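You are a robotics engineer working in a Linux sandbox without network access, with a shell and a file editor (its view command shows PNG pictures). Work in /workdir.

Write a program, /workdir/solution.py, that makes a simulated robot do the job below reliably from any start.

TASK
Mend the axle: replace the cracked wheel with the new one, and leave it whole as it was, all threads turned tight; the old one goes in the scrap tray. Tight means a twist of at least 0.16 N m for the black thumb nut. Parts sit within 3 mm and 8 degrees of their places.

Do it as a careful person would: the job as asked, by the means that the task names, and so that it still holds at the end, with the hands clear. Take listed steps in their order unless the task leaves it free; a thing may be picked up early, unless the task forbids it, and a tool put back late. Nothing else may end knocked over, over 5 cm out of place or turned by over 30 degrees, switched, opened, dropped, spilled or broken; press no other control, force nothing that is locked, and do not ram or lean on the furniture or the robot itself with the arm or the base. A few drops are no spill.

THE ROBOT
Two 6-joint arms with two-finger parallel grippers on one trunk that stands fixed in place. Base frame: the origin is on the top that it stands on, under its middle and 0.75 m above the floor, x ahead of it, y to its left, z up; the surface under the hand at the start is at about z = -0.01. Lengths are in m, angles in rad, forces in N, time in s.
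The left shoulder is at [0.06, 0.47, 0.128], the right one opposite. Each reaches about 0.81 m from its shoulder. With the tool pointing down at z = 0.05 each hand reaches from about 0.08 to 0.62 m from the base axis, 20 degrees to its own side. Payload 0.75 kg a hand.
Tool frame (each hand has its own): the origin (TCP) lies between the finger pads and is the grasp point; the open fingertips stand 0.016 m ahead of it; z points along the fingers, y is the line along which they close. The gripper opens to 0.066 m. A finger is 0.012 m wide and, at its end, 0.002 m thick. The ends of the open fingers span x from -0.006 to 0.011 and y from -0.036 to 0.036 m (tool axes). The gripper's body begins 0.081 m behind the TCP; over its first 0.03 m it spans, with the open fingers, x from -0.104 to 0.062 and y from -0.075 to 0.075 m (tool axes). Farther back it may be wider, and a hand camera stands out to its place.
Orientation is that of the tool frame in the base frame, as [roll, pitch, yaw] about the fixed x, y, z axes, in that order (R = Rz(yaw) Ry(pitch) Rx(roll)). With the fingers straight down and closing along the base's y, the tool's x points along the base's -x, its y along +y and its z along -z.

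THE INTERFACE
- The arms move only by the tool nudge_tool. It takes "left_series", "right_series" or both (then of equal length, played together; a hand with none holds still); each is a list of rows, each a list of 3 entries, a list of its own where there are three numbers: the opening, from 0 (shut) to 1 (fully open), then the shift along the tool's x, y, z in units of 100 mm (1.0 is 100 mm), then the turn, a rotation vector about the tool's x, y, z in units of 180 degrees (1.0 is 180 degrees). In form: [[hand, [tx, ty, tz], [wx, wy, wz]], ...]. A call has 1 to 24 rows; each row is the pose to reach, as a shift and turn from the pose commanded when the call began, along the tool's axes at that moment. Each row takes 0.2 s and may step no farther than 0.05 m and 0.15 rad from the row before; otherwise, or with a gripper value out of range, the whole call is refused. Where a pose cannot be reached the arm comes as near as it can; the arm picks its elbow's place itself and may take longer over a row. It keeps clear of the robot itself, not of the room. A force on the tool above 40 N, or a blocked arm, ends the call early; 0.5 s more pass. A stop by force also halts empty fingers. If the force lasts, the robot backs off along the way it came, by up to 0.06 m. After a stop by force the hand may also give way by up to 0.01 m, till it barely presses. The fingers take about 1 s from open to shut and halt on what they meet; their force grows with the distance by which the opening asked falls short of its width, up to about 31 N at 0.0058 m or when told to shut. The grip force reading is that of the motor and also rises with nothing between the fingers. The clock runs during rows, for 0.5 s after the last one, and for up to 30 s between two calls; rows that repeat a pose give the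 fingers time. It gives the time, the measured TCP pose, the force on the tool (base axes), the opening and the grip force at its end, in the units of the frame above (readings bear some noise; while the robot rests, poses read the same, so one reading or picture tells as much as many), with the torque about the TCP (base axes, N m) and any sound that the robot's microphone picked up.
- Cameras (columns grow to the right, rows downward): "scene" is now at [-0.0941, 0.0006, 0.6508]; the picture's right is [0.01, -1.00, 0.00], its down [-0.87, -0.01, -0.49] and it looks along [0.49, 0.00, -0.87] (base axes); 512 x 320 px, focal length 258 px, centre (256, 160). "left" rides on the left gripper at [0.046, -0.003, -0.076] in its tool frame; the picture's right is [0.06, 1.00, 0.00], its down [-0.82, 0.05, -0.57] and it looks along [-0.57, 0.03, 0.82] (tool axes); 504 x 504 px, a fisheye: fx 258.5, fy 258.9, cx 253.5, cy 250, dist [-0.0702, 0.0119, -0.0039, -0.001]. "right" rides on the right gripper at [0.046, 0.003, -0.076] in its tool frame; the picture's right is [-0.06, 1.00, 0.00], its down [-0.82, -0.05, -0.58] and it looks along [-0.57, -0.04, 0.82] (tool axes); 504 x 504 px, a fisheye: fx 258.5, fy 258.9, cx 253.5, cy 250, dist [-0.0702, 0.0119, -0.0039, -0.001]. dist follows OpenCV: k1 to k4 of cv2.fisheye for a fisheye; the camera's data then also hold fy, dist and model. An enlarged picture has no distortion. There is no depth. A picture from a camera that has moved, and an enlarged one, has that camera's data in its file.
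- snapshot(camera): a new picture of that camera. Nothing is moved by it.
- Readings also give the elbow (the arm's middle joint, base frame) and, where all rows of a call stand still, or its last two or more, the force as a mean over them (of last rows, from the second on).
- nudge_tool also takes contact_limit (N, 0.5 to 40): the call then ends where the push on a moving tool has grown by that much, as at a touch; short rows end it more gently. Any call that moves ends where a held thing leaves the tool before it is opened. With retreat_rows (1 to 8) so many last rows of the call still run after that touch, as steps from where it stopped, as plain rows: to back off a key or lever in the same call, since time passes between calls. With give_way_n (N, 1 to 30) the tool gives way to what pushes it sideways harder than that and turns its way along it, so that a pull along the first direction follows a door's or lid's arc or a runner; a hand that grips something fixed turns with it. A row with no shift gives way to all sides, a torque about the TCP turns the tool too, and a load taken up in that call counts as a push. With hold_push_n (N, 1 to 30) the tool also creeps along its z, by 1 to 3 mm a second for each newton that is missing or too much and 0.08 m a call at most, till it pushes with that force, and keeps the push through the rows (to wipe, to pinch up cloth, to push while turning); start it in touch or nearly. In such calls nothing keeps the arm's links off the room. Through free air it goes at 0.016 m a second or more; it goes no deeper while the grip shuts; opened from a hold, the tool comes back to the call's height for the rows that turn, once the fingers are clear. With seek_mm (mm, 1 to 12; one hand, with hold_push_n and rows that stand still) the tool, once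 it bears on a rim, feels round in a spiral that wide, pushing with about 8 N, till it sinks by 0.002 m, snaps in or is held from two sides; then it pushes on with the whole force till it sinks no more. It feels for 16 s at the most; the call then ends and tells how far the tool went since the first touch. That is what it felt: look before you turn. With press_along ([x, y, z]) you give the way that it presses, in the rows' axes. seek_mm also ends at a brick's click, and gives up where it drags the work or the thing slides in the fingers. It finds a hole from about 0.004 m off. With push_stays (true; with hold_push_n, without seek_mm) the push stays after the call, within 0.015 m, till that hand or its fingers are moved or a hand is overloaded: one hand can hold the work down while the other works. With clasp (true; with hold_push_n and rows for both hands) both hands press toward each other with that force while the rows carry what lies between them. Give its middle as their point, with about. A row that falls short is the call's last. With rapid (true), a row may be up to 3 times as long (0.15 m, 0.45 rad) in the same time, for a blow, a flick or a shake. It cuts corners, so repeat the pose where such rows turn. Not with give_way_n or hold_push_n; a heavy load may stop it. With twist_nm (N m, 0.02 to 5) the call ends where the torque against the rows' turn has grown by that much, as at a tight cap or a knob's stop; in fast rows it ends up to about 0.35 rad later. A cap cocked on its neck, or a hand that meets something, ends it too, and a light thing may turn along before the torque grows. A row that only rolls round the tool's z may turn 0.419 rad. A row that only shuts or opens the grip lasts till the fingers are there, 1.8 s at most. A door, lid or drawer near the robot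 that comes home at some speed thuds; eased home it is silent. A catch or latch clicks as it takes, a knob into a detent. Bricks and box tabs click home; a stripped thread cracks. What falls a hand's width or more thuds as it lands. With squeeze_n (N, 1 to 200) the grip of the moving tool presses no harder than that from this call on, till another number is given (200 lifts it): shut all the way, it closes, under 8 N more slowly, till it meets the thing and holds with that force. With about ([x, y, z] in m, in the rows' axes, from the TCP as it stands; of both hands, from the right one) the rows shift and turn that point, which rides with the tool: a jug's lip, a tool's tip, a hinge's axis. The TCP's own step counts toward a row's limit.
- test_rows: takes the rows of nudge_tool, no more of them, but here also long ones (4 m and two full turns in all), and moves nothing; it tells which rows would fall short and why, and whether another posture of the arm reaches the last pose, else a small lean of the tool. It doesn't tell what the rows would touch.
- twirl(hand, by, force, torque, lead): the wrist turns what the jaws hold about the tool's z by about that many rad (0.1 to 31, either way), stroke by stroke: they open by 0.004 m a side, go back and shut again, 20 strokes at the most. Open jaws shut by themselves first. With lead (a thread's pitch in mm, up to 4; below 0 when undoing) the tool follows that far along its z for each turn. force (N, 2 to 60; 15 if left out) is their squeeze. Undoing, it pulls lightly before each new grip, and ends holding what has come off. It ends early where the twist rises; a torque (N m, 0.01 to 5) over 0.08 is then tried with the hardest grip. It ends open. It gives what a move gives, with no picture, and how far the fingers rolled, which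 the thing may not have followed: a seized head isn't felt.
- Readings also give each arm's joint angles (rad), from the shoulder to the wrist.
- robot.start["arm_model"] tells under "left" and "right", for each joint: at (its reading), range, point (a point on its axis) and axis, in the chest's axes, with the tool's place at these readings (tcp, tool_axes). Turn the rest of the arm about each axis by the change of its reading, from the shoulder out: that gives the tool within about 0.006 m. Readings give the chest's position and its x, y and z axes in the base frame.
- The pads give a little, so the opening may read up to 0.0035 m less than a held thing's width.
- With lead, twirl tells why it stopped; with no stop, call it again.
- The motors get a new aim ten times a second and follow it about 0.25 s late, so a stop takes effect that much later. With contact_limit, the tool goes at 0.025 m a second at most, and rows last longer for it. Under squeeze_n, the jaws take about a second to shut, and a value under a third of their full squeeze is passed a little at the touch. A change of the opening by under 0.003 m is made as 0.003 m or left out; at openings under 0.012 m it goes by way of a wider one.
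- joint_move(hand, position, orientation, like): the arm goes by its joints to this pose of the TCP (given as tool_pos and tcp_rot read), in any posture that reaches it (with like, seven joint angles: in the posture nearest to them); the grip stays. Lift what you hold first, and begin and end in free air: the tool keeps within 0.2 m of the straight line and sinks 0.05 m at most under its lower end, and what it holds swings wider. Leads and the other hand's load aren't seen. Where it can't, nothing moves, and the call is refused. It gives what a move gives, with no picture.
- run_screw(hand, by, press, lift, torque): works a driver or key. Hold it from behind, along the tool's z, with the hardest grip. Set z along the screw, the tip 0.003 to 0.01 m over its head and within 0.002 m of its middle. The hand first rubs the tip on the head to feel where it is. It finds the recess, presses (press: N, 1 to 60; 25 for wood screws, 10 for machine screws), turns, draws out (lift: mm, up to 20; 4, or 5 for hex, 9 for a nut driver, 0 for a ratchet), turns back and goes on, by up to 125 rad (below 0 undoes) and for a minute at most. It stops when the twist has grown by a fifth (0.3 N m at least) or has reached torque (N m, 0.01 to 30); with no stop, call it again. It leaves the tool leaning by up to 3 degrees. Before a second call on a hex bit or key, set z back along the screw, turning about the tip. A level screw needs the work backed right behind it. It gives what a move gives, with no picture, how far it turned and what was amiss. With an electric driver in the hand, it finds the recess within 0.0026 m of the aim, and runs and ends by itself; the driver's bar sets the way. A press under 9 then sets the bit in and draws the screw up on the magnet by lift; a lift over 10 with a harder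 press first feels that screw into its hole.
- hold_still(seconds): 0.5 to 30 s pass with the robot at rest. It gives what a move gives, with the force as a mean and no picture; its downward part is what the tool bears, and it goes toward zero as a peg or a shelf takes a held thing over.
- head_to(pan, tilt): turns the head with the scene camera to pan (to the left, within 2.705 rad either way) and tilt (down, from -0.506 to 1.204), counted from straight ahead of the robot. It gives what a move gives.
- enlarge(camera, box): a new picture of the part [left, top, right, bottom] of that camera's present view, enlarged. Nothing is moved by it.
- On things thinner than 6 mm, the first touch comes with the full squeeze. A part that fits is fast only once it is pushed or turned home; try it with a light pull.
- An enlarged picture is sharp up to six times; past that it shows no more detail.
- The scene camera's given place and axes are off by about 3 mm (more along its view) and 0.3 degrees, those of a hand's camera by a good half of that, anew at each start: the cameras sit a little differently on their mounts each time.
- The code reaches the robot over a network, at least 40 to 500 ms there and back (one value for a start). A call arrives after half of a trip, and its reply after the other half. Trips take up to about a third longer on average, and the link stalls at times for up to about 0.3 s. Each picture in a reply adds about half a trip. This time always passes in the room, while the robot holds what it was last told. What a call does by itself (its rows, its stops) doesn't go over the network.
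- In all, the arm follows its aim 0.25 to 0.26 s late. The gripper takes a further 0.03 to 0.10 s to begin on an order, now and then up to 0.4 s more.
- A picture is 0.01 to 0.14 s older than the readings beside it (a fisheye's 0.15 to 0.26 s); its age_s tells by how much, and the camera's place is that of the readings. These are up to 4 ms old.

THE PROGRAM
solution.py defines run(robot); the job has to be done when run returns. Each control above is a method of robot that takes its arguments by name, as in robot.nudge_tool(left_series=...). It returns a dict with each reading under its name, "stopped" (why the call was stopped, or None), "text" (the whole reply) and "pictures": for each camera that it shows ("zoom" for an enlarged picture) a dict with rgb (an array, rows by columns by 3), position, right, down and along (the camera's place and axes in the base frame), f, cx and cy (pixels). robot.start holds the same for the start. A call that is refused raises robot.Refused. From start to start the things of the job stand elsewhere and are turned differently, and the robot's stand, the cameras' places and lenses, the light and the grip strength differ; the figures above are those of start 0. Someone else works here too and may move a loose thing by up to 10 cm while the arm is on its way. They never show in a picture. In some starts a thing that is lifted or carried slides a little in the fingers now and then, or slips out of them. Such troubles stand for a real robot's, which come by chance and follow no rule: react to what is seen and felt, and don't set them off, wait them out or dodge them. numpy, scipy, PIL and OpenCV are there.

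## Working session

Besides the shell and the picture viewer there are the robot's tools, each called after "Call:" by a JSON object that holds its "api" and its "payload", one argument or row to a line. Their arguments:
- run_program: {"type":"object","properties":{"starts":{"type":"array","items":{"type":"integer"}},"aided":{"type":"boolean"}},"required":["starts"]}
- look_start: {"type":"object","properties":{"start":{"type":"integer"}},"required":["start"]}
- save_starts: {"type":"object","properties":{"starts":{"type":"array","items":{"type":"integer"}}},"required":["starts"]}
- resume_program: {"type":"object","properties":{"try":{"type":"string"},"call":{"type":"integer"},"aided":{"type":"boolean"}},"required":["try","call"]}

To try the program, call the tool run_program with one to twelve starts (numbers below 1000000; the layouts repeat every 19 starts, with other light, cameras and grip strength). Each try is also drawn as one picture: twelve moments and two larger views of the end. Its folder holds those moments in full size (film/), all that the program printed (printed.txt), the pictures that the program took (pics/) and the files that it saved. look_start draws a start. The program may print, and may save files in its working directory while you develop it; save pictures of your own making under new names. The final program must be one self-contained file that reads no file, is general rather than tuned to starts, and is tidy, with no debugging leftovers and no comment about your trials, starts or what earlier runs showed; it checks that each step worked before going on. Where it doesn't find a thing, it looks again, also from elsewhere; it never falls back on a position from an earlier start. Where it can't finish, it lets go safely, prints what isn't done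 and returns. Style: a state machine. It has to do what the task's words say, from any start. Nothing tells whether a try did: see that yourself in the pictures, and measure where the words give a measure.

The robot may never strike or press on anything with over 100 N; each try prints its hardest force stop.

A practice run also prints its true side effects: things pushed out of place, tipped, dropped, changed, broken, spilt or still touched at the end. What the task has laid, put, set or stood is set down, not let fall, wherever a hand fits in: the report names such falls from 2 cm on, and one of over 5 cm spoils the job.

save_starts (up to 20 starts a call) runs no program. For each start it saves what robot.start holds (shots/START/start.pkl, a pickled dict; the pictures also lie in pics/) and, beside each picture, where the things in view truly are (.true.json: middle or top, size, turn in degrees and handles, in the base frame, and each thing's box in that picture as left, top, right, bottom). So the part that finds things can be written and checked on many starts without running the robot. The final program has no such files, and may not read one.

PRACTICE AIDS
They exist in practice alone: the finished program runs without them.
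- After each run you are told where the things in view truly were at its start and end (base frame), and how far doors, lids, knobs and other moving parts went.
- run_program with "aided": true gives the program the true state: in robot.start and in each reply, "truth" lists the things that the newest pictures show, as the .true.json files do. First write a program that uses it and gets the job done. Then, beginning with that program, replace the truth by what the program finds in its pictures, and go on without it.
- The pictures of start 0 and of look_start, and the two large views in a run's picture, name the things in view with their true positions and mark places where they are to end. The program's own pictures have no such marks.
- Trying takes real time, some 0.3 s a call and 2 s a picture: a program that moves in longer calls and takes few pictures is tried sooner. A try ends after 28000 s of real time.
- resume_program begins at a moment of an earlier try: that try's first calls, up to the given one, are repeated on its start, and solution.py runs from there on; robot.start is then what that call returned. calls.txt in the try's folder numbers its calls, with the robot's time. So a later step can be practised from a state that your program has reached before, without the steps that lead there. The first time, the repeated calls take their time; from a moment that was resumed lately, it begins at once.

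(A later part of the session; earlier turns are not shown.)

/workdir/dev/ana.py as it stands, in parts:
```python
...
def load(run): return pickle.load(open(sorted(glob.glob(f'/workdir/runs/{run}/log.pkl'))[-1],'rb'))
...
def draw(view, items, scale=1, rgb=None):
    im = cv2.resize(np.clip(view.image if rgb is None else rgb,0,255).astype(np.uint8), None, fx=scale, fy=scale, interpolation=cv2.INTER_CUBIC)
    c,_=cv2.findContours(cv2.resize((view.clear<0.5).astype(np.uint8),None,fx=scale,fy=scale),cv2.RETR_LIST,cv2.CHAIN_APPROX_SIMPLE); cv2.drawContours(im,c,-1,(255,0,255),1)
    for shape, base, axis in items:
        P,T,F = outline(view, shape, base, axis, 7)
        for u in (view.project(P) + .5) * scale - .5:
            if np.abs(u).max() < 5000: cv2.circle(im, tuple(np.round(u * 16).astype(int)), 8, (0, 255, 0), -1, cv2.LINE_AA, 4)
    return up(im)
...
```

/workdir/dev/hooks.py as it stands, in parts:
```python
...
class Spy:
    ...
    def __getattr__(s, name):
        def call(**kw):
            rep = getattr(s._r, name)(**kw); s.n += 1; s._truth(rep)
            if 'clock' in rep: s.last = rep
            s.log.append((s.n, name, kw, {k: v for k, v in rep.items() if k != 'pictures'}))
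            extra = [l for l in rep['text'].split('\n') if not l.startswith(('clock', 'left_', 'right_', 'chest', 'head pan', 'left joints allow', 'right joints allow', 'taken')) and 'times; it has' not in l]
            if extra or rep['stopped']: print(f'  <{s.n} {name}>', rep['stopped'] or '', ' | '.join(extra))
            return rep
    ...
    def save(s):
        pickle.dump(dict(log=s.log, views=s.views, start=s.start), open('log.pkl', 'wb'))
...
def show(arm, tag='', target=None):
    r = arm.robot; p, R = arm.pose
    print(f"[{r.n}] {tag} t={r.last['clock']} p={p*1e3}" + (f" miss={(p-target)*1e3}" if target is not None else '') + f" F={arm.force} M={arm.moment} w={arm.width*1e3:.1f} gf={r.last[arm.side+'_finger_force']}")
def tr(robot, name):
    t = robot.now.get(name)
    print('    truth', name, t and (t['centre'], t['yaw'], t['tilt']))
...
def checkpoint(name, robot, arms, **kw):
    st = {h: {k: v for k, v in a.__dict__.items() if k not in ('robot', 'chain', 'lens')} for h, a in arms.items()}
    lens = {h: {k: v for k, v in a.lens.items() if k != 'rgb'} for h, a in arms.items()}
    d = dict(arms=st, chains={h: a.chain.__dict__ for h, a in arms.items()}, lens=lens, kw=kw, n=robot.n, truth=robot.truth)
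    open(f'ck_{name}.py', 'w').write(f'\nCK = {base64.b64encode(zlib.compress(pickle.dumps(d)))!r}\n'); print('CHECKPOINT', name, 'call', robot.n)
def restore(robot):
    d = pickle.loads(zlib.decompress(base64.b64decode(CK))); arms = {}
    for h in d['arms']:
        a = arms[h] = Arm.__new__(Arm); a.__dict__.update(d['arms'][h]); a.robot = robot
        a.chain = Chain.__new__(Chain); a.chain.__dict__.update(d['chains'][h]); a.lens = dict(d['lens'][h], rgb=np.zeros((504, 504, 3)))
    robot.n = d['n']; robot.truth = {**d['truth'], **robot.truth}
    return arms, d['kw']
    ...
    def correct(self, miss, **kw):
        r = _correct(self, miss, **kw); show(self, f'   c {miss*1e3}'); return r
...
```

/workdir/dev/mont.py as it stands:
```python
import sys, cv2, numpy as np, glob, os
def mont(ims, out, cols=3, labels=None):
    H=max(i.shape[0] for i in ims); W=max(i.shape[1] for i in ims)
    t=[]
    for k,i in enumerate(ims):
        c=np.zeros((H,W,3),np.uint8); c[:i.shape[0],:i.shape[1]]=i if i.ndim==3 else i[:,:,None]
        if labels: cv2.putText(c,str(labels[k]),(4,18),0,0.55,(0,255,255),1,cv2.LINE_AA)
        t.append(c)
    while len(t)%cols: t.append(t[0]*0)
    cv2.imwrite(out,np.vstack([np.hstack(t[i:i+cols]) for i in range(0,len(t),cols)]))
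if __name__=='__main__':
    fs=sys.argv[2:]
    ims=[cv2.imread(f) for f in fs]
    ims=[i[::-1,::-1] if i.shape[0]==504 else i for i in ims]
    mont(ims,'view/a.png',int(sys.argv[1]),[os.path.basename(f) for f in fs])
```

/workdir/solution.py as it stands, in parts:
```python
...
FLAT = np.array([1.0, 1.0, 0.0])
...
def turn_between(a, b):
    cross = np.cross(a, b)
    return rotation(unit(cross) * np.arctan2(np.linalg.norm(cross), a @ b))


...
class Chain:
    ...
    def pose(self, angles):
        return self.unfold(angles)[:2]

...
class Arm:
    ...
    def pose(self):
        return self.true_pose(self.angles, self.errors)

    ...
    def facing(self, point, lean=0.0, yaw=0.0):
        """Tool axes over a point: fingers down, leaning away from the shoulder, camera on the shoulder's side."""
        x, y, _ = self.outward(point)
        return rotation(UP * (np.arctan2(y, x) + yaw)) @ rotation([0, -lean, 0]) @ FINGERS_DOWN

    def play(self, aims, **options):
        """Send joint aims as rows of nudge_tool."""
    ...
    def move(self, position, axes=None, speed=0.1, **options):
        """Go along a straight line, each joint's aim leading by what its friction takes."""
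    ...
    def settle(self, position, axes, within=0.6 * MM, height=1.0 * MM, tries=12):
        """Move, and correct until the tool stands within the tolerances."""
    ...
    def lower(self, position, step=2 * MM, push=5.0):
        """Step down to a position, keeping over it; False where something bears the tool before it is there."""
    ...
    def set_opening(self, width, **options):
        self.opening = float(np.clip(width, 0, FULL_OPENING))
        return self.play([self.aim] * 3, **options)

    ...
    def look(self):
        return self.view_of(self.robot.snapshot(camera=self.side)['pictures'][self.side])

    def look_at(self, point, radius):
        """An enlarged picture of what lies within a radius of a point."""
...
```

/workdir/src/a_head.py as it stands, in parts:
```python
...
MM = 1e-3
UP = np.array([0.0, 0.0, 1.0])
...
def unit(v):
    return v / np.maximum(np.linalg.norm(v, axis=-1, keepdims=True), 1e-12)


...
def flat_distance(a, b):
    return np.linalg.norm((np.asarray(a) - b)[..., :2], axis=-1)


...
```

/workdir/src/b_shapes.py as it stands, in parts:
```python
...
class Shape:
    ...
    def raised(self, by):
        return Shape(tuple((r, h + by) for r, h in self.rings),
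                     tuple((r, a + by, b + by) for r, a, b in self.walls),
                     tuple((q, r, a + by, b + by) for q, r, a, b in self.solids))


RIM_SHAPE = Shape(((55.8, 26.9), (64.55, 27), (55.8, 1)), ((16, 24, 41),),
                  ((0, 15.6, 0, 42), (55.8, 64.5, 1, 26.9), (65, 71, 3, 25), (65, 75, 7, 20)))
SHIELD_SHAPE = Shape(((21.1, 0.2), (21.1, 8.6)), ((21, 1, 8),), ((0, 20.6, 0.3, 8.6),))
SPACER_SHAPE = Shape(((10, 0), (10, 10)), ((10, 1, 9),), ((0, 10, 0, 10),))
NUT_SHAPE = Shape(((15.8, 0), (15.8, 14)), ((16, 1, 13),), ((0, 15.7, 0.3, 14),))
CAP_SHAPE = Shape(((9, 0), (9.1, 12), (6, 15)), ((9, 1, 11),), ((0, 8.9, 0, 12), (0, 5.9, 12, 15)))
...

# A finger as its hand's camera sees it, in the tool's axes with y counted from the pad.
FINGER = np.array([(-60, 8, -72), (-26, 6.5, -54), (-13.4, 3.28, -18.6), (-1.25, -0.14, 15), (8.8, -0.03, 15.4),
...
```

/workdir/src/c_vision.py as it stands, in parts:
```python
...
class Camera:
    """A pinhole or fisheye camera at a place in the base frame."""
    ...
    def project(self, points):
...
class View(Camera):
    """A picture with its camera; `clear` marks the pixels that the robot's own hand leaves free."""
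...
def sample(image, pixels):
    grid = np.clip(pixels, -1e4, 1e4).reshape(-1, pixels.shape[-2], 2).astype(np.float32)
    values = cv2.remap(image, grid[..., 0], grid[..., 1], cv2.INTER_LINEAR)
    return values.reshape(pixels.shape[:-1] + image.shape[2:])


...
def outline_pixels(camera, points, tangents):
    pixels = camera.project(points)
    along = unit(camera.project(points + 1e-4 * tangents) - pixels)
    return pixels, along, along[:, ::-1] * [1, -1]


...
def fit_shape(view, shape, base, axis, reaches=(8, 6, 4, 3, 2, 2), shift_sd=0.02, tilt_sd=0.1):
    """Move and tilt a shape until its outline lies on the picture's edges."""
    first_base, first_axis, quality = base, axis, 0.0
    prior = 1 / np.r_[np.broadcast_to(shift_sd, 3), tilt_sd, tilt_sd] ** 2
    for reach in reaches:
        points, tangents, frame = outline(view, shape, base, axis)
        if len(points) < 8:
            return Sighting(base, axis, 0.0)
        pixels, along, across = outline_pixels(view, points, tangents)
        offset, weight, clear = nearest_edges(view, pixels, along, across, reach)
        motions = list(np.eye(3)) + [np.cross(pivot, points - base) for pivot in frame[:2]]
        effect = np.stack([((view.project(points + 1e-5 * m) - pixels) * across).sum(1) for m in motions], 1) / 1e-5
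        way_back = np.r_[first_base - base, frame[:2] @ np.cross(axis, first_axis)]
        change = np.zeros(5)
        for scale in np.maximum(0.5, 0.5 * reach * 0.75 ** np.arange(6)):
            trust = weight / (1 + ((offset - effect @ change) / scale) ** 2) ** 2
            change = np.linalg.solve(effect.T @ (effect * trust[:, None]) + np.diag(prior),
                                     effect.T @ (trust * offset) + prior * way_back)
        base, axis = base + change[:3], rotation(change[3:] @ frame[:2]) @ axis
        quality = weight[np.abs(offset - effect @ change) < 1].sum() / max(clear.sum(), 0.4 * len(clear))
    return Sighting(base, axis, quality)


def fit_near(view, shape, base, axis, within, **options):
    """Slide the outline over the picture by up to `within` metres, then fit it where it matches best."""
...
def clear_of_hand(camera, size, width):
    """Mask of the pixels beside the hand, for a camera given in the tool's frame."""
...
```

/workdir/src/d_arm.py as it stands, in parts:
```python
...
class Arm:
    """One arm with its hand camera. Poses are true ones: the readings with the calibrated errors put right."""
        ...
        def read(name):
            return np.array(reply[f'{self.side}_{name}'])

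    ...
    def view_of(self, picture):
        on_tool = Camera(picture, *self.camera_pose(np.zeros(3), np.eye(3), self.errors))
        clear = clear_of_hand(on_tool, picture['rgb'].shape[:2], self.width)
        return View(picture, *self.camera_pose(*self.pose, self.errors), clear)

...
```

View /workdir/runs/014_start13/film.png

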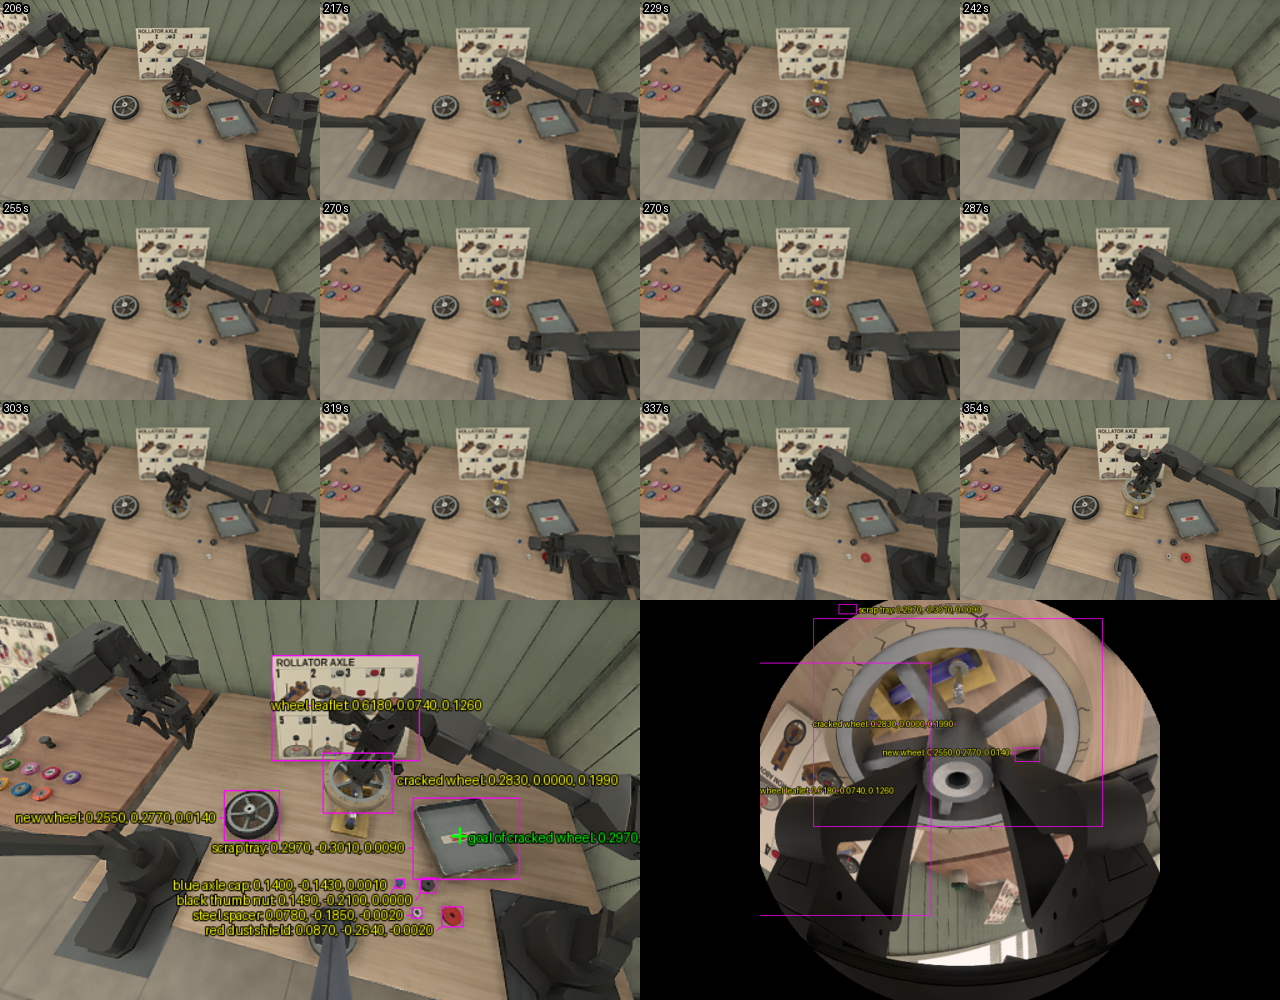

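```bash
cd /workdir && cat > /tmp/a.py <<'E'
exec(open('dev/ana.py').read())
import json
ims=[]
xs=np.arange(0.95,-0.25,-0.004); ys=np.arange(0.7,-0.95,-0.004)
P=np.stack(np.broadcast_arrays(xs[:,None],ys[None],-0.005),-1)
def px(p): return int((0.7-p[1])/0.004),int((0.95-p[0])/0.004)
for n in list(range(19))+[29]:
    st=pickle.load(open(f'shots/{n}/start.pkl','rb')); p=st['pictures']['scene']
    v=View(p,np.array(p['position']),np.array([p[k] for k in('right','down','along')]))
    im=sample(v.image,v.project(P))
    class Rb: start=st
    for s in('right','left'):
        a=Arm(Rb,s); v=a.view_of(a.lens); u=v.project(P); m=(im.sum(2)==0)&(sample(v.clear,u)>0.9); im[m]=sample(v.image,u)[m]
    im=np.ascontiguousarray(im[...,::-1]).astype(np.uint8)
    for s in(1,-1): cv2.circle(im,px((0.06,0.47*s)),3,(0,0,255),-1); cv2.circle(im,px((0.06,0.47*s)),41,(0,0,255),1)
    ims.append(im); T={}
    for c in('scene','left','right'):
        d=json.load(open(f'shots/{n}/pics/000_{c}.true.json')); d=d if isinstance(d,list) else d.get('things',d)
        T.update({t['name']:t for t in d if 'centre' in t})
    g=lambda k:np.array(T[k]['centre'][:2]) if k in T else np.full(2,np.nan)
    R_,L_=np.array([0.06,-0.47]),np.array([0.06,0.47])
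    print(n,'axle',g('cracked wheel'),'dL %.3f dR %.3f'%(flat_distance(g('cracked wheel'),L_),flat_distance(g('cracked wheel'),R_)),'tray',g('scrap tray'),'%.3f'%flat_distance(g('scrap tray'),R_),'new',g('new wheel'),'%.3f'%flat_distance(g('new wheel'),L_),'sh',st['left_joint angles'][1],st['right_joint angles'][1],'leaf',g('wheel leaflet'),T.get('wheel leaflet',{}).get('yaw'),T['cracked wheel']['yaw'])
mont(ims,'view/a.png',cols=5,labels=list(range(20)))
E
python /tmp/a.py
```

```text
0 axle [ 0.27 -0.03] dL 0.538 dR 0.489 tray [ 0.23 -0.22] 0.306 new [0.36 0.14] 0.448 sh 0.401 0.202 leaf [0.63 0.06] -89.0 -98.0
1 axle [0.19 0.01] dL 0.475 dR 0.500 tray [ 0.2 -0.2] 0.298 new [0.12 0.29] 0.186 sh 0.103 0.623 leaf [0.55 0.03] -73.0 -78.0
2 axle [0.27 0.04] dL 0.482 dR 0.549 tray [ 0.35 -0.26] 0.361 new [0.2  0.18] 0.320 sh 0.302 0.344 leaf [ 0.65 -0.03] -80.0 -82.0
3 axle [0.22 0.04] dL 0.456 dR 0.536 tray [ 0.38 -0.24] 0.389 new [0.33 0.23] 0.358 sh 0.079 0.394 leaf [0.59 0.08] -84.0 -84.0
4 axle [ 0.26 -0.03] dL 0.541 dR 0.482 tray [ 0.42 -0.27] 0.411 new [0.31 0.11] 0.441 sh 0.387 0.087 leaf [ 0.65 -0.04] -87.0 -88.0
5 axle [ 0.27 -0.08] dL 0.586 dR 0.448 tray [ 0.32 -0.36] 0.282 new [0.36 0.07] 0.499 sh -0.333 -0.082 leaf [ 0.62 -0.14] -99.0 -92.0
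6 axle [ 0.19 -0.07] dL 0.558 dR 0.416 tray [ 0.29 -0.31] 0.284 new [0.18 0.16] 0.337 sh 0.675 -0.094 leaf [ 0.55 -0.09] -89.0 -90.0
7 axle [ 0.22 -0.01] dL 0.508 dR 0.484 tray [ 0.25 -0.3 ] 0.256 new [0.27 0.28] 0.287 sh 0.433 0.25 leaf [0.56 0.06] -85.0 -94.0
8 axle [0.29 0.04] dL 0.492 dR 0.560 tray [ 0.28 -0.23] 0.324 new [0.26 0.17] 0.362 sh 0.202 0.255 leaf [0.64 0.1 ] -75.0 -83.0
9 axle [ 0.25 -0.03] dL 0.532 dR 0.482 tray [ 0.18 -0.24] 0.260 new [0.28 0.24] 0.320 sh 0.349 0.106 leaf [ 0.59 -0.1 ] -104.0 -103.0
10 axle [0.24 0.01] dL 0.494 dR 0.514 tray [ 0.18 -0.26] 0.246 new [0.21 0.18] 0.326 sh 0.349 0.239 leaf [ 0.55 -0.1 ] -111.0 -95.0
11 axle [ 0.28 -0.01] dL 0.527 dR 0.507 tray [ 0.2  -0.28] 0.236 new [0.28 0.22] 0.328 sh 0.213 0.115 leaf [ 0.62 -0.07] -93.0 -98.0
12 axle [ 0.2  -0.01] dL 0.497 dR 0.483 tray [ 0.24 -0.2 ] 0.323 new [0.24 0.17] 0.348 sh 0.202 0.169 leaf [0.54 0.1 ] -87.0 -82.0
13 axle [ 0.28 -0.  ] dL 0.522 dR 0.516 tray [ 0.3 -0.3] 0.291 new [0.26 0.28] 0.274 sh 0.164 0.243 leaf [0.62 0.07] -78.0 -92.0
14 axle [0.21 0.04] dL 0.461 dR 0.528 tray [ 0.28 -0.14] 0.398 new [0.29 0.22] 0.342 sh 0.171 0.316 leaf [0.59 0.12] -90.0 -90.0
15 axle [0.24 0.  ] dL 0.503 dR 0.506 tray [ 0.17 -0.23] 0.261 new [0.17 0.3 ] 0.205 sh 0.187 0.442 leaf [0.61 0.04] -91.0 -90.0
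16 axle [ 0.3  -0.03] dL 0.556 dR 0.497 tray [ 0.32 -0.33] 0.293 new [0.3  0.23] 0.339 sh 0.38 0.04 leaf [ 0.63 -0.13] -95.0 -87.0
17 axle [0.24 0.04] dL 0.465 dR 0.540 tray [ 0.34 -0.23] 0.370 new [0.09 0.28] 0.189 sh 0.003 0.586 leaf [0.62 0.07] -89.0 -90.0
18 axle [0.19 0.02] dL 0.472 dR 0.505 tray [ 0.27 -0.2 ] 0.345 new [0.24 0.19] 0.333 sh 0.264 0.328 leaf [0.5  0.13] -63.0 -77.0
29 axle [0.24 0.01] dL 0.494 dR 0.514 tray [ 0.18 -0.26] 0.246 new [0.21 0.18] 0.326 sh 0.255 0.166 leaf [ 0.55 -0.1 ] -111.0 -95.0
```

View /workdir/view/a.png

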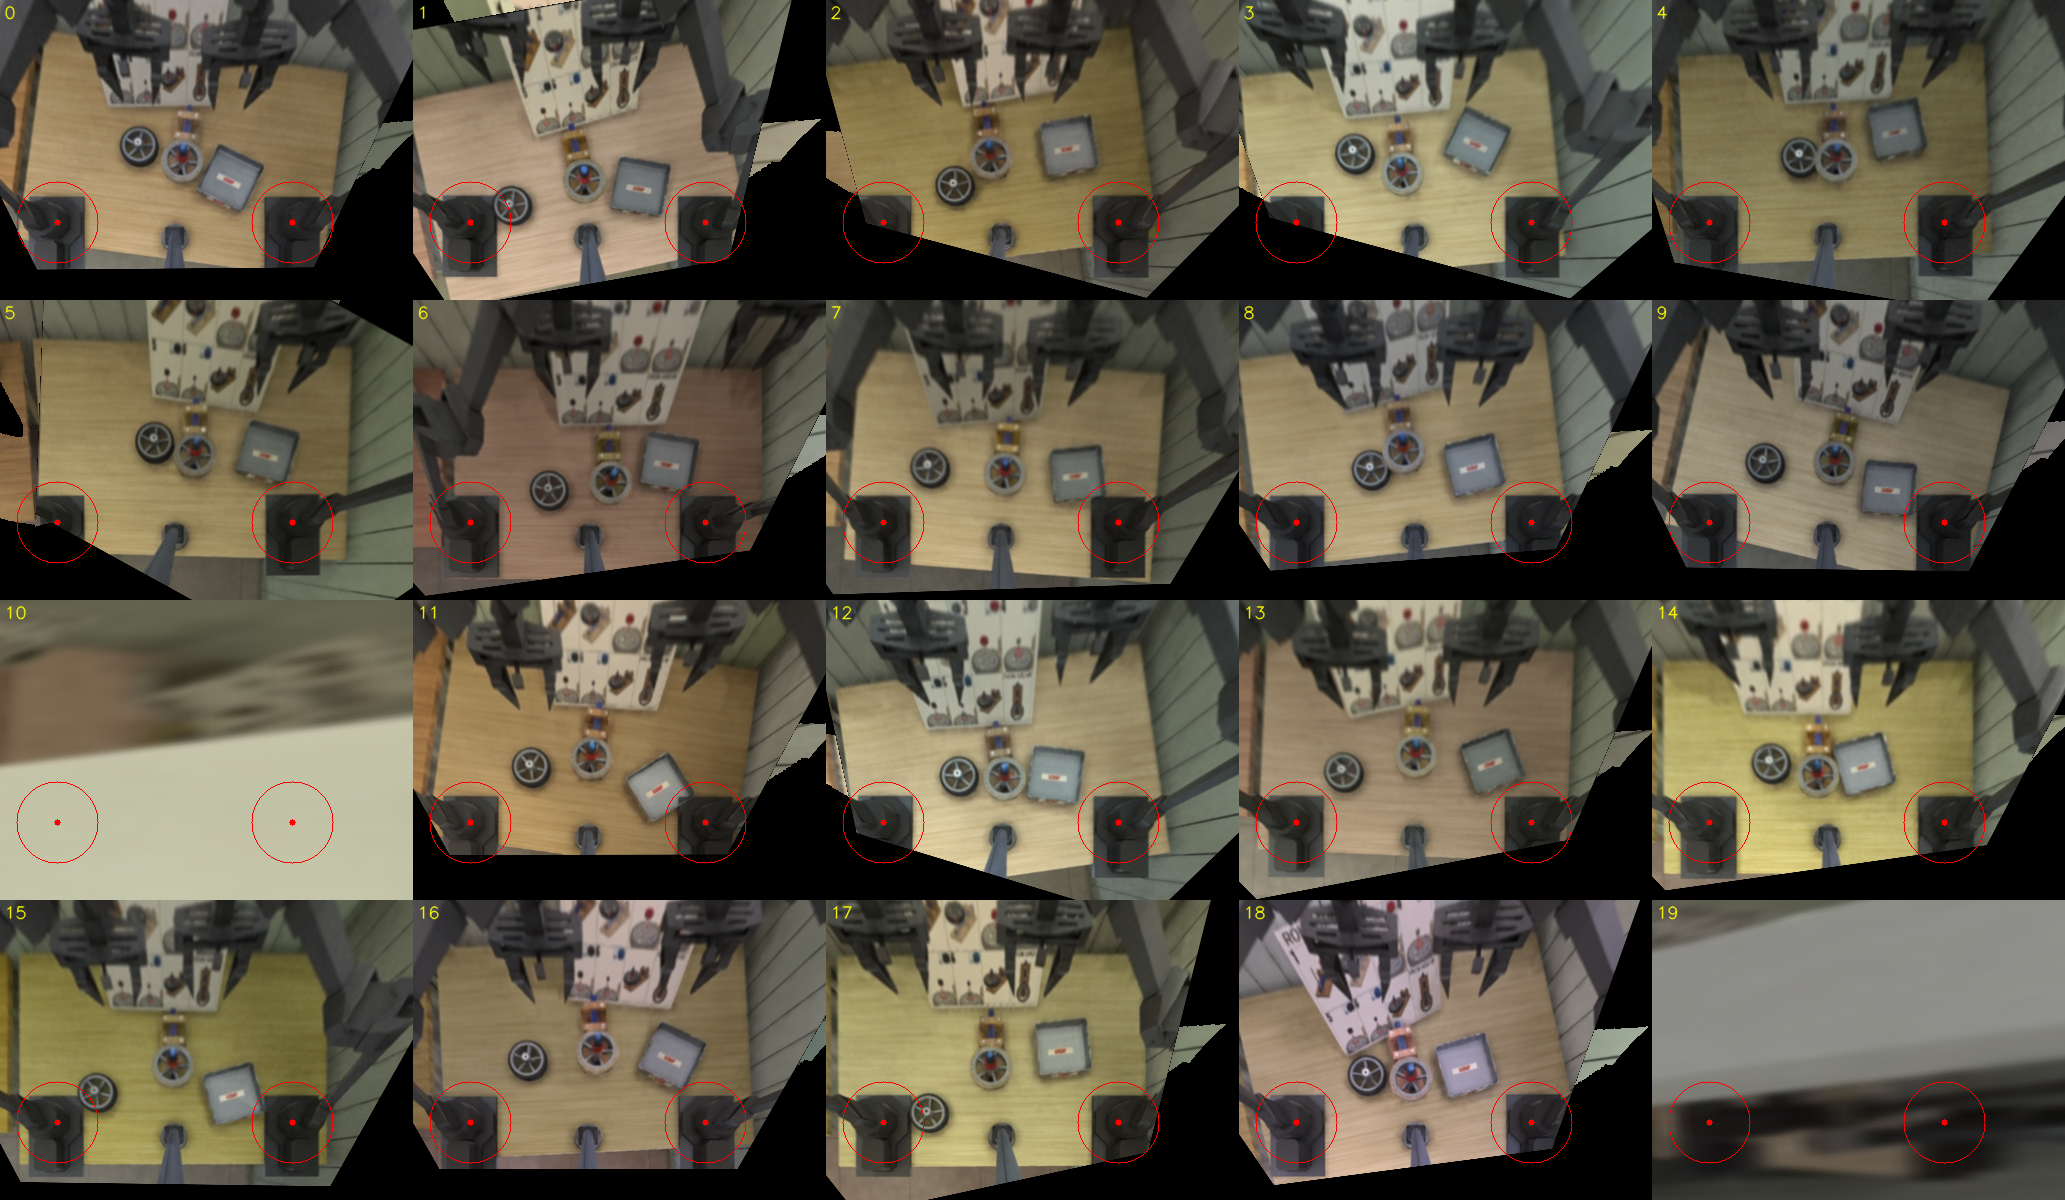

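```bash
cd /workdir && cat >> dev/ana.py <<'E'
def mkview(v):
    p,R=v['pose']; cam=Camera(v['pic'],R.T@(v['pos']-p),v['axes']@R)
    return View(v['pic'],v['pos'],v['axes'],clear_of_hand(cam,v['pic']['rgb'].shape[:2],v['width']))
def ringmap(view,base,axis,rs,hs,part=None):
    x=unit((view.position-base)-axis*((view.position-base)@axis)); F=np.array([x,np.cross(axis,x),axis])
    a=np.linspace(-np.pi,np.pi,120,endpoint=False) if part is None else np.linspace(-part,part,60)
    out=np.zeros((len(hs),len(rs)))
    for i,h in enumerate(hs):
        P=base+np.stack(np.broadcast_arrays(rs[:,None]*np.cos(a),rs[:,None]*np.sin(a),h),-1)@F*MM
        T=np.broadcast_to(np.c_[-np.sin(a),np.cos(a),0*a]@F,P.shape)
        px,al,ac=outline_pixels(view,P.reshape(-1,3),T.reshape(-1,3)); px=px.reshape(len(rs),-1,2); ac=ac.reshape(px.shape)
        g=np.linalg.norm(sample(view.image,px+.5*ac)-sample(view.image,px-.5*ac),axis=-1); out[i]=(g/(g+8)).mean(1)
    from scipy.ndimage import maximum_filter
    pk=np.argwhere((out==maximum_filter(out,9))); pk=sorted(pk,key=lambda q:-out[tuple(q)])[:7]
    return [(round(float(rs[j]),1),round(float(hs[i]),1),round(float(out[i,j]),2)) for i,j in pk]
E
cat > /tmp/a.py <<'E'
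exec(open('dev/ana.py').read())
L=load('014*'); V={v['n']:v for v in L['views']}; V.update({v['n']:v for v in load('011*')['views'] if v['n']<69})
axle=np.array([0.27087,-0.0026,0.05994]); table=axle[2]-0.06; ims=[]
for n,sh,xy in ((147,NUT_SHAPE,(0.14,-0.21)),(184,SPACER_SHAPE,(0.07,-0.183)),(226,SHIELD_SHAPE,(0.08,-0.263)),(58,CAP_SHAPE,(0.132,-0.141))):
    view=mkview(V[n]); s=fit_near(view,sh,np.r_[xy,table],UP,0.01,tilt_sd=1e-4,shift_sd=[.02,.02,3e-5]); print(n,s.base*1e3,s.quality)
    print(ringmap(view,s.base,s.axis,np.arange(3,22,.1),np.arange(-2,18,.1))); print(ringmap(view,s.base,s.axis,np.arange(8,22,.1),np.arange(-2,18,.1),1.4))
    ims.append(draw(view,[(sh,s.base,s.axis)]))
for n in (64,68,150,189,230,234):
    view=mkview(V[n]); b,ax=axle,UP
    if n>100: s=fit_shape(view,RIM_SHAPE,axle,UP); print(n,(s.base-axle)*1e3,np.degrees(s.axis[:2]),s.quality); b,ax=s.base,s.axis
    print(n,'tip',ringmap(view,b,ax,np.arange(2,5,.1),np.arange(84,100,.1))[:3])
    if n>200: print(n,'hub',ringmap(view,b,ax,np.arange(3,18,.1),np.arange(36,46,.1)))
view=mkview(V[249]); print('collar',ringmap(view,axle,UP,np.arange(6,16,.1),np.arange(-10,10,.1)))
mont(ims,'view/a.png',cols=4)
E
python /tmp/a.py
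```

```text
147 [ 141.16 -209.91    0.09] 0.30706614832724294
[(15.5, 12.6, 0.57), (4.3, 12.6, 0.54), (3.9, 11.2, 0.35), (17.4, 8.6, 0.34), (3.3, 9.6, 0.34), (3.2, 15.4, 0.3), (3.6, 1.8, 0.3)]
[(15.5, 12.9, 0.48), (15.6, 13.4, 0.47), (15.8, 13.9, 0.47), (15.4, 1.1, 0.47), (14.8, -2.0, 0.47), (15.3, 0.2, 0.46), (15.7, 4.0, 0.45)]
184 [  70.15 -184.91   -0.78] 0.3676727378303236
[(5.7, 10.1, 0.84), (9.4, 10.1, 0.81), (3.9, 3.6, 0.62), (4.5, 8.9, 0.55), (5.0, 7.3, 0.54), (5.3, 11.6, 0.51), (9.7, -0.1, 0.46)]
[(9.4, 10.1, 0.83), (9.9, 0.9, 0.66), (9.2, 6.9, 0.6), (8.0, 17.9, 0.33), (12.0, 9.4, 0.28), (13.3, 14.5, 0.23), (13.6, 15.6, 0.22)]
226 [  80.72 -264.65   -0.63] 0.31456866934279765
[(20.5, 7.9, 0.59), (4.5, 6.4, 0.56), (5.2, 9.0, 0.5), (3.9, 1.7, 0.44), (3.6, 2.8, 0.43), (4.4, 3.2, 0.36), (4.5, 10.9, 0.35)]
[(20.6, 8.7, 0.56), (20.6, 5.9, 0.55), (21.1, 0.7, 0.4), (20.6, -2.0, 0.4), (19.5, -0.1, 0.34), (19.1, -2.0, 0.32), (8.0, 17.6, 0.28)]
58 [ 131.9  -141.94   -0.9 ] 0.6527007673574791
[(9.0, 12.0, 0.66), (6.0, 15.0, 0.41), (6.7, 17.1, 0.33), (11.1, 7.4, 0.3), (9.1, 0.8, 0.29), (10.5, 5.5, 0.24), (10.1, 4.3, 0.23)]
[(9.0, 12.0, 0.57), (9.1, 0.9, 0.43), (8.6, -1.1, 0.4), (9.1, 9.4, 0.39), (10.4, 16.4, 0.31), (9.9, 3.6, 0.3), (11.2, 7.7, 0.27)]
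64 tip [(4.1, 86.7, 0.75), (3.2, 88.9, 0.65), (2.6, 84.1, 0.33)]
68 tip [(3.1, 91.7, 0.72), (4.0, 90.2, 0.67), (3.0, 84.0, 0.47)]
150 [ 0.45  0.21 -1.22] [-0.27 -0.21] 0.8769381936527628
150 tip [(4.0, 89.9, 0.73), (3.1, 92.1, 0.67), (4.6, 87.7, 0.59)]
189 [ 0.05 -1.1  -0.9 ] [-0.22 -0.11] 0.8998346598839189
189 tip [(4.0, 89.9, 0.74), (4.4, 88.4, 0.71), (3.1, 92.2, 0.69)]
230 [ 0.16 -0.6  -0.61] [-0.28 -0.19] 0.8828166257669997
230 tip [(3.0, 91.7, 0.61), (3.9, 89.3, 0.57), (4.0, 89.9, 0.56)]
230 hub [(5.6, 42.0, 0.74), (5.4, 40.5, 0.73), (16.2, 41.4, 0.67), (4.7, 42.3, 0.67), (4.5, 40.8, 0.66), (4.3, 36.0, 0.65), (4.8, 37.5, 0.64)]
234 [-0.59  0.52  0.13] [-0.07 -0.65] 0.8598037796403895
234 tip [(3.0, 92.2, 0.83), (3.8, 91.0, 0.74), (2.6, 84.0, 0.59)]
234 hub [(5.7, 42.3, 0.78), (4.6, 43.2, 0.69), (16.2, 41.8, 0.68), (4.6, 39.0, 0.66), (11.2, 42.5, 0.44), (9.1, 36.0, 0.35), (12.1, 45.8, 0.29)]
collar [(11.2, -6.6, 0.67), (14.0, 7.2, 0.32), (8.0, 9.9, 0.29), (14.7, 9.9, 0.27), (6.0, 2.8, 0.27), (14.1, -7.9, 0.24), (14.2, -7.0, 0.24)]
```

View /workdir/view/a.png

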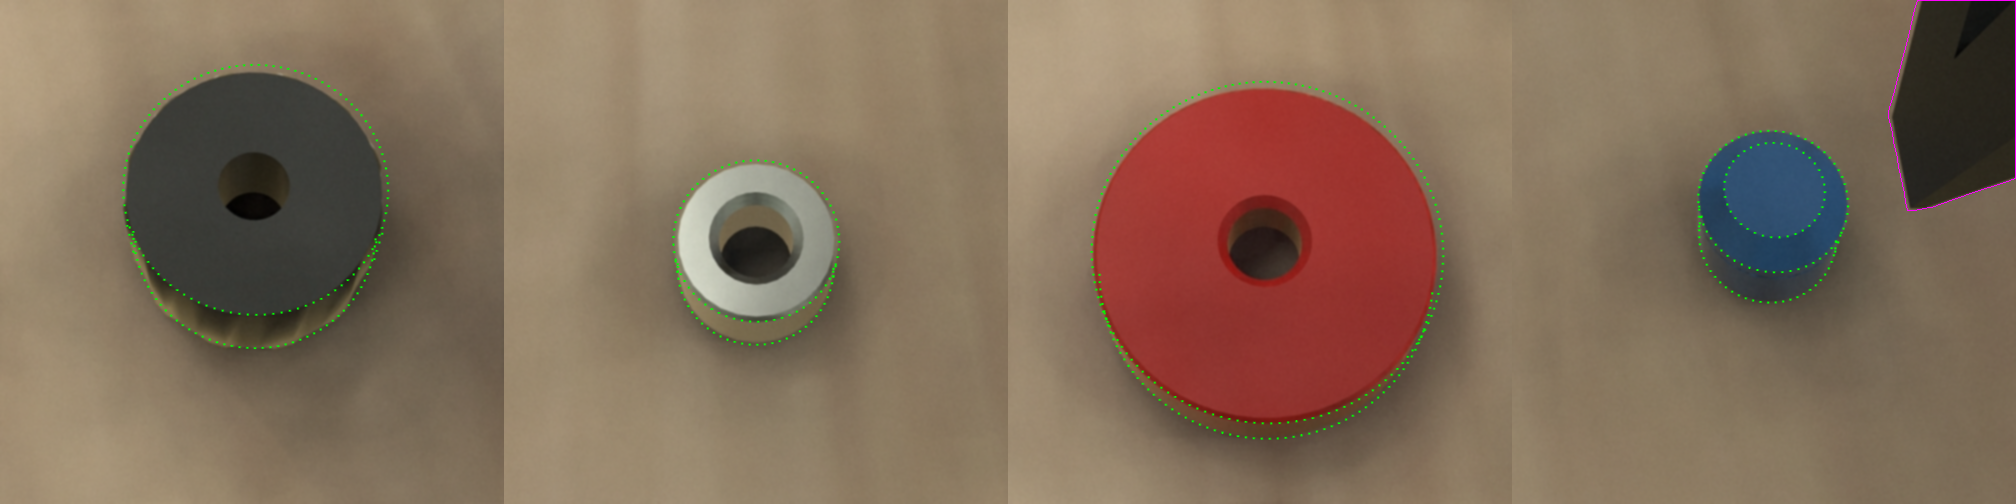

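```bash
cd /workdir && python - <<'E'
p='src/b_shapes.py'; s=open(p).read()
a=s.index('RIM_SHAPE = '); b=s.index('# A finger as')
s=s[:a]+'''WHEEL_SHAPE = Shape(((55.8, 26.9), (64.55, 27), (55.8, 1), (16.1, 41.5), (5.7, 42)), ((16, 24, 41),),
                    ((0, 15.6, 0, 42), (55.8, 64.5, 1, 26.9), (65, 71, 3, 25), (65, 75, 7, 20)))
SHIELD_SHAPE = Shape(((21, 0.5), (20.9, 8.5), (4.5, 7.8)), ((21, 1, 8),), ((4.5, 20.6, 0.5, 7.8), (6, 20.4, 7, 9)))
SPACER_SHAPE = Shape(((10, 0.6), (9.4, 10), (5.7, 10)), ((10, 1, 9),), ((0, 10, 0.6, 9.4),))
NUT_SHAPE = Shape(((15.7, 0), (15.7, 14), (4.35, 14)), ((15.9, 1, 13),), ((0, 15.6, 0.3, 14),))
CAP_SHAPE = Shape(((9, 0.3), (9.05, 12), (6, 15)), ((9, 1, 11),), ((0, 8.9, 0, 12), (0, 5.9, 12, 15)))
AXLE_SHAPE = Shape(((11, 0), (3, 92), (4, 90.3)), ((4, 2, 89),), ((0, 3.9, 0, 90.3), (0, 3.2, 90, 92)))
STACK_SHAPE = (AXLE_SHAPE + WHEEL_SHAPE + SHIELD_SHAPE.raised(42) + SPACER_SHAPE.raised(51.2)
               + NUT_SHAPE.raised(61.3) + CAP_SHAPE.raised(81))

'''+s[b:]
open(p,'w').write(s)
p='src/c_vision.py'; s=open(p).read()
s=s.replace('''        quality = weight[np.abs(offset - effect @ change) < 1].sum() /''','''        close = max(1.0, 0.3 * MM * view.focal[0] / np.linalg.norm(base - view.position))
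        quality = weight[np.abs(offset - effect @ change) < close].sum() /''')
open(p,'w').write(s)
p='dev/hooks.py'; s=open(p).read()
s=s.replace("'taken'))","'taken', 'hardest press', 'stops so far'))")
open(p,'w').write(s)
E
cat > dev/e8.py <<'E'

def run(robot):
    robot = Spy(robot)
    try:
        arms, kw = restore(robot); axle = kw['axle']; a = arms['right']; table = axle[2] - 0.06
        R = a.facing(axle, 0.3); held = np.array([0.005, 0, 0.0155]) - R.T @ UP * 0.027; robot.tag = 'w'
        for off in [(0, 0), (2, 0), (0, 2), (-2, 0), (0, -2), (3.5, 0), (0, 3.5), (-3.5, 0), (0, -3.5)]:
            P, Q = a.pose; s = fit_shape(a.look(), WHEEL_SHAPE, P + Q @ held, UP, (12, 9, 6, 4, 3, 2, 2)); held, hax = Q.T @ (s.base - P), Q.T @ s.axis
            print('held', held * 1e3, np.degrees(hax), round(s.quality, 2))
            R = turn_between(R @ hax, UP) @ R; o = np.r_[off, 0] * MM
            a.settle(axle + o + 0.099 * UP - R @ held, R)
            view = a.look_at(axle + 0.05 * UP, 0.05); s = fit_near(view, AXLE_SHAPE, axle, UP, 0.006, tilt_sd=1e-4, shift_sd=[.01, .01, 1e-5]); print('axle', (s.base - axle) * 1e3, round(s.quality, 2))
            ok = a.lower(axle + o + 0.08 * UP - R @ held); P, Q = a.pose; print('OFF', off, ok, (P + Q @ held - axle) * 1e3, a.force)
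            if not ok:
                a.play([a.aim] * 3, hold_push_n=5, seek_mm=6, press_along=(Q.T @ -UP).tolist()); P, Q = a.pose; print('  seek', (P + Q @ held - axle) * 1e3, a.force, robot.last['clock'])
            a.move(axle + 0.105 * UP - R @ held, R)
    finally:
        robot.save()
E
cat src/[a-d]*.py dev/hooks.py runs/014*/ck_wheel2.py dev/e8.py > solution.py
```

```text
(no output)
```

Call:
{"api": "resume_program", "payload": {
  "try": "014_start13",
  "call": 249,
  "aided": true
}}

```text
start 13: the program ran to its end; ended at 554 s after 214 calls; force stops 0; side effects: rw worn is still touched; picture: runs/015_start13/film.png
truly, at the start (base frame, m): new wheel middle [0.255, 0.277, 0.014], turned -38.0 degrees; red dust shield middle [0.28, -0.003, 0.1], turned -92.0 degrees; black thumb nut middle [0.28, -0.003, 0.122], turned -92.0 degrees; blue axle cap middle [0.28, -0.003, 0.142], turned -92.0 degrees; cracked wheel middle [0.28, -0.003, 0.074], turned -92.0 degrees; scrap tray top [0.297, -0.301, -0.003], turned -70.0 degrees; scrap tray middle [0.297, -0.301, 0.009], turned -70.0 degrees; wheel leaflet middle [0.618, 0.074, 0.126], turned -78.0 degrees
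truly, at the end (base frame, m): new wheel middle [0.255, 0.277, 0.014], turned -38.0 degrees; red dust shield middle [0.087, -0.264, -0.002], turned -76.0 degrees; steel spacer middle [0.078, -0.185, -0.002], turned -70.0 degrees; black thumb nut middle [0.149, -0.21, 0.0], turned 19.0 degrees; blue axle cap middle [0.14, -0.143, 0.001], turned -80.0 degrees; cracked wheel middle [0.28, -0.004, 0.151], turned -99.0 degrees; scrap tray top [0.297, -0.301, -0.003], turned -69.0 degrees; scrap tray middle [0.297, -0.301, 0.009], turned -69.0 degrees; wheel leaflet middle [0.618, 0.074, 0.126], turned -78.0 degrees
held [11.46 -0.13 42.26] [-15.45   0.23 -55.17] 0.8
axle [-0.95 -1.11 -0.51] 0.51
OFF (0, 0) True [-0.95 -0.08 80.39] [0.6 0.9 0.5]
held [11.37 -0.14 42.29] [-15.29   0.24 -55.22] 0.79
axle [-0.76 -1.54 -1.04] 0.48
OFF (2, 0) True [ 1.61  0.61 80.43] [-2.7  3.6  0.5]
held [13.01  0.25 41.77] [-18.21  -0.45 -54.32] 0.77
axle [-0.34 -1.03 -0.38] 0.49
OFF (0, 2) True [ 0.65  2.55 79.72] [1.8 2.2 1.7]
held [14.87  0.15 41.2 ] [-21.6   -0.28 -53.07] 0.77
axle [-0.56 -1.2  -0.72] 0.49
OFF (-2, 0) True [-0.5   0.49 78.28] [4.2 3.8 0.8]
held [14.12 -0.08 41.54] [-20.31   0.12 -53.58] 0.79
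axle [-0.65 -1.16 -0.79] 0.51
OFF (0, -2) True [-0.91 -1.47 80.31] [1.7 4.8 1.5]
held [13.78  0.23 42.35] [-19.41  -0.26 -53.91] 0.55
axle [-0.73 -0.83 -0.88] 0.49
OFF (3.5, 0) False [ 3.19  0.75 90.9 ] [-0.2  2.7  9.5]
  <389 nudge_tool> stopped in row 3 (right hand): it sank and bears again, or is held from two sides; the commanded pose is now the measured one the right tool went since the first touch: [-0.0052, -0.0016, -0.0324] | stopped in row 3 (right hand): it sank and bears again, or is held from two sides; the commanded pose is now the measured one
  seek [-0.07 -0.58 58.29] [0.  0.9 4. ] 473.7
held [12.47  0.03 42.15] [-17.57  -0.08 -54.53] 0.78
axle [-0.77 -1.85 -0.23] 0.49
OFF (0, 3.5) False [ 0.97  4.84 91.09] [1.4 4.4 8. ]
  <403 nudge_tool>  the right tool went since the first touch: [-0.0009, -0.0059, -0.0786]
  seek [ 1.08  2.57 12.17] [-2.1 -2.9  2.3] 497.0
held [13.76  0.01 41.71] [-19.81  -0.02 -53.76] 0.78
axle [-0.12 -0.69 -0.93] 0.49
OFF (-3.5, 0) True [-0.92  0.14 80.22] [3.8 2.1 0.6]
held [13.63 -0.02 41.77] [-19.56   0.03 -53.85] 0.77
axle [-0.81 -1.46 -1.41] 0.47
OFF (0, -3.5) False [-0.36 -1.61 87.81] [2.7 8.8 7.7]
  <462 nudge_tool>  the right tool went since the first touch: [0.0001, 0.0016, -0.0564]
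  seek [ 0.3  -1.12 30.5 ] [0.4 6.4 1.7] 552.6
```

```bash
cd /workdir && cat > dev/e8.py <<'E'

def fetch(robot, a, shape, spot, w, gx, clear):
    R = a.facing(spot); a.set_opening(0.066); a.move(spot + 0.17 * UP, R); a.move(spot + 0.055 * UP, R)
    s = fit_near(a.look_at(spot, 0.045), shape, spot, UP, 0.015, tilt_sd=1e-4, shift_sd=[.02, .02, 3e-4]); print('lies', (s.base - spot) * 1e3, round(s.quality, 2))
    held = np.array([gx, 0, 0.016 + clear]); base = np.r_[s.base[:2], spot[2]]
    a.set_opening(w); a.settle(base - R @ held + 0.004 * UP, R, 1e-3, 2e-3); print(a.lower(base - R @ held)); show(a, 'at', base - R @ held); a.set_opening(0)
    P, Q = a.pose; held = Q.T @ (base - P) * [1, 0, 1]; a.move(P + 0.04 * UP, R); P, Q = a.pose
    s = fit_near(a.look_at(P + Q @ held, 0.035), shape, P + Q @ held, -Q[:, 2], 0.004, tilt_sd=0.005, shift_sd=[.02, .02, 3e-4])
    print('held', held * 1e3, Q.T @ (s.base - P) * 1e3, np.degrees(Q.T @ s.axis)[:2], round(s.quality, 2)); a.move(spot + 0.17 * UP, R)
    return Q.T @ (s.base - P)
def run(robot):
    robot = Spy(robot)
    try:
        arms, kw = restore(robot); axle = kw['axle'] + np.array([-0.6, -0.8, -0.8]) * MM; spots = kw['spots']; a = arms['right']; table = axle[2] - 0.06
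        for k in spots: spots[k][2] = table - 0.0005
        R = a.facing(axle); robot.tag = 'w'
        for name, shape, w, gx, h in (('shield', SHIELD_SHAPE, 0.056, 0.003, 0.042), ('spacer', SPACER_SHAPE, 0.035, 0.003, 0.051), ('nut', NUT_SHAPE, 0.046, 0.0, 0.061)):
            held = fetch(robot, a, shape, spots[name], w, gx, 0.0015)
            a.move((a.pose[0] + axle) / 2 * FLAT + 0.2 * UP); a.move(axle + 0.125 * UP - R @ held, R)
            for off in [(0, 0)] if name != 'nut' else [(0, 0), (1.5, 0), (0, -1.5), (-2.5, 0), (0, 2.5), (0, 0)]:
                o = np.r_[off, 0] * MM
                a.settle(axle + o + 0.097 * UP - R @ held, R); a.look_at(axle + 0.09 * UP, 0.035)
                ok = a.lower(axle + o + 0.084 * UP - R @ held); P, Q = a.pose; print('OFF', name, off, ok, (P + Q @ held - axle) * 1e3, a.force)
                if not ok:
                    a.play([a.aim] * 2, hold_push_n=3, seek_mm=5, press_along=(Q.T @ -UP).tolist()); P, Q = a.pose; print('  seek', (P + Q @ held - axle) * 1e3, a.force, robot.last['clock'])
            a.lower(axle + (h - 0.004) * UP - R @ held, 0.003); P, Q = a.pose; print('seated', (P + Q @ held - axle) * 1e3, a.force)
            if name != 'nut':
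                a.correct(0.002 * UP); a.set_opening(w); a.move(axle + 0.135 * UP, R)
        a.look_at(axle + 0.08 * UP, 0.035); tr(robot, 'black thumb nut')
        checkpoint('start', robot, arms, axle=axle, spots=spots, held=held)
    finally:
        robot.save()
E
cat src/[a-d]*.py dev/hooks.py runs/014*/ck_wheel.py dev/e8.py > solution.py
```

```text
(no output)
```

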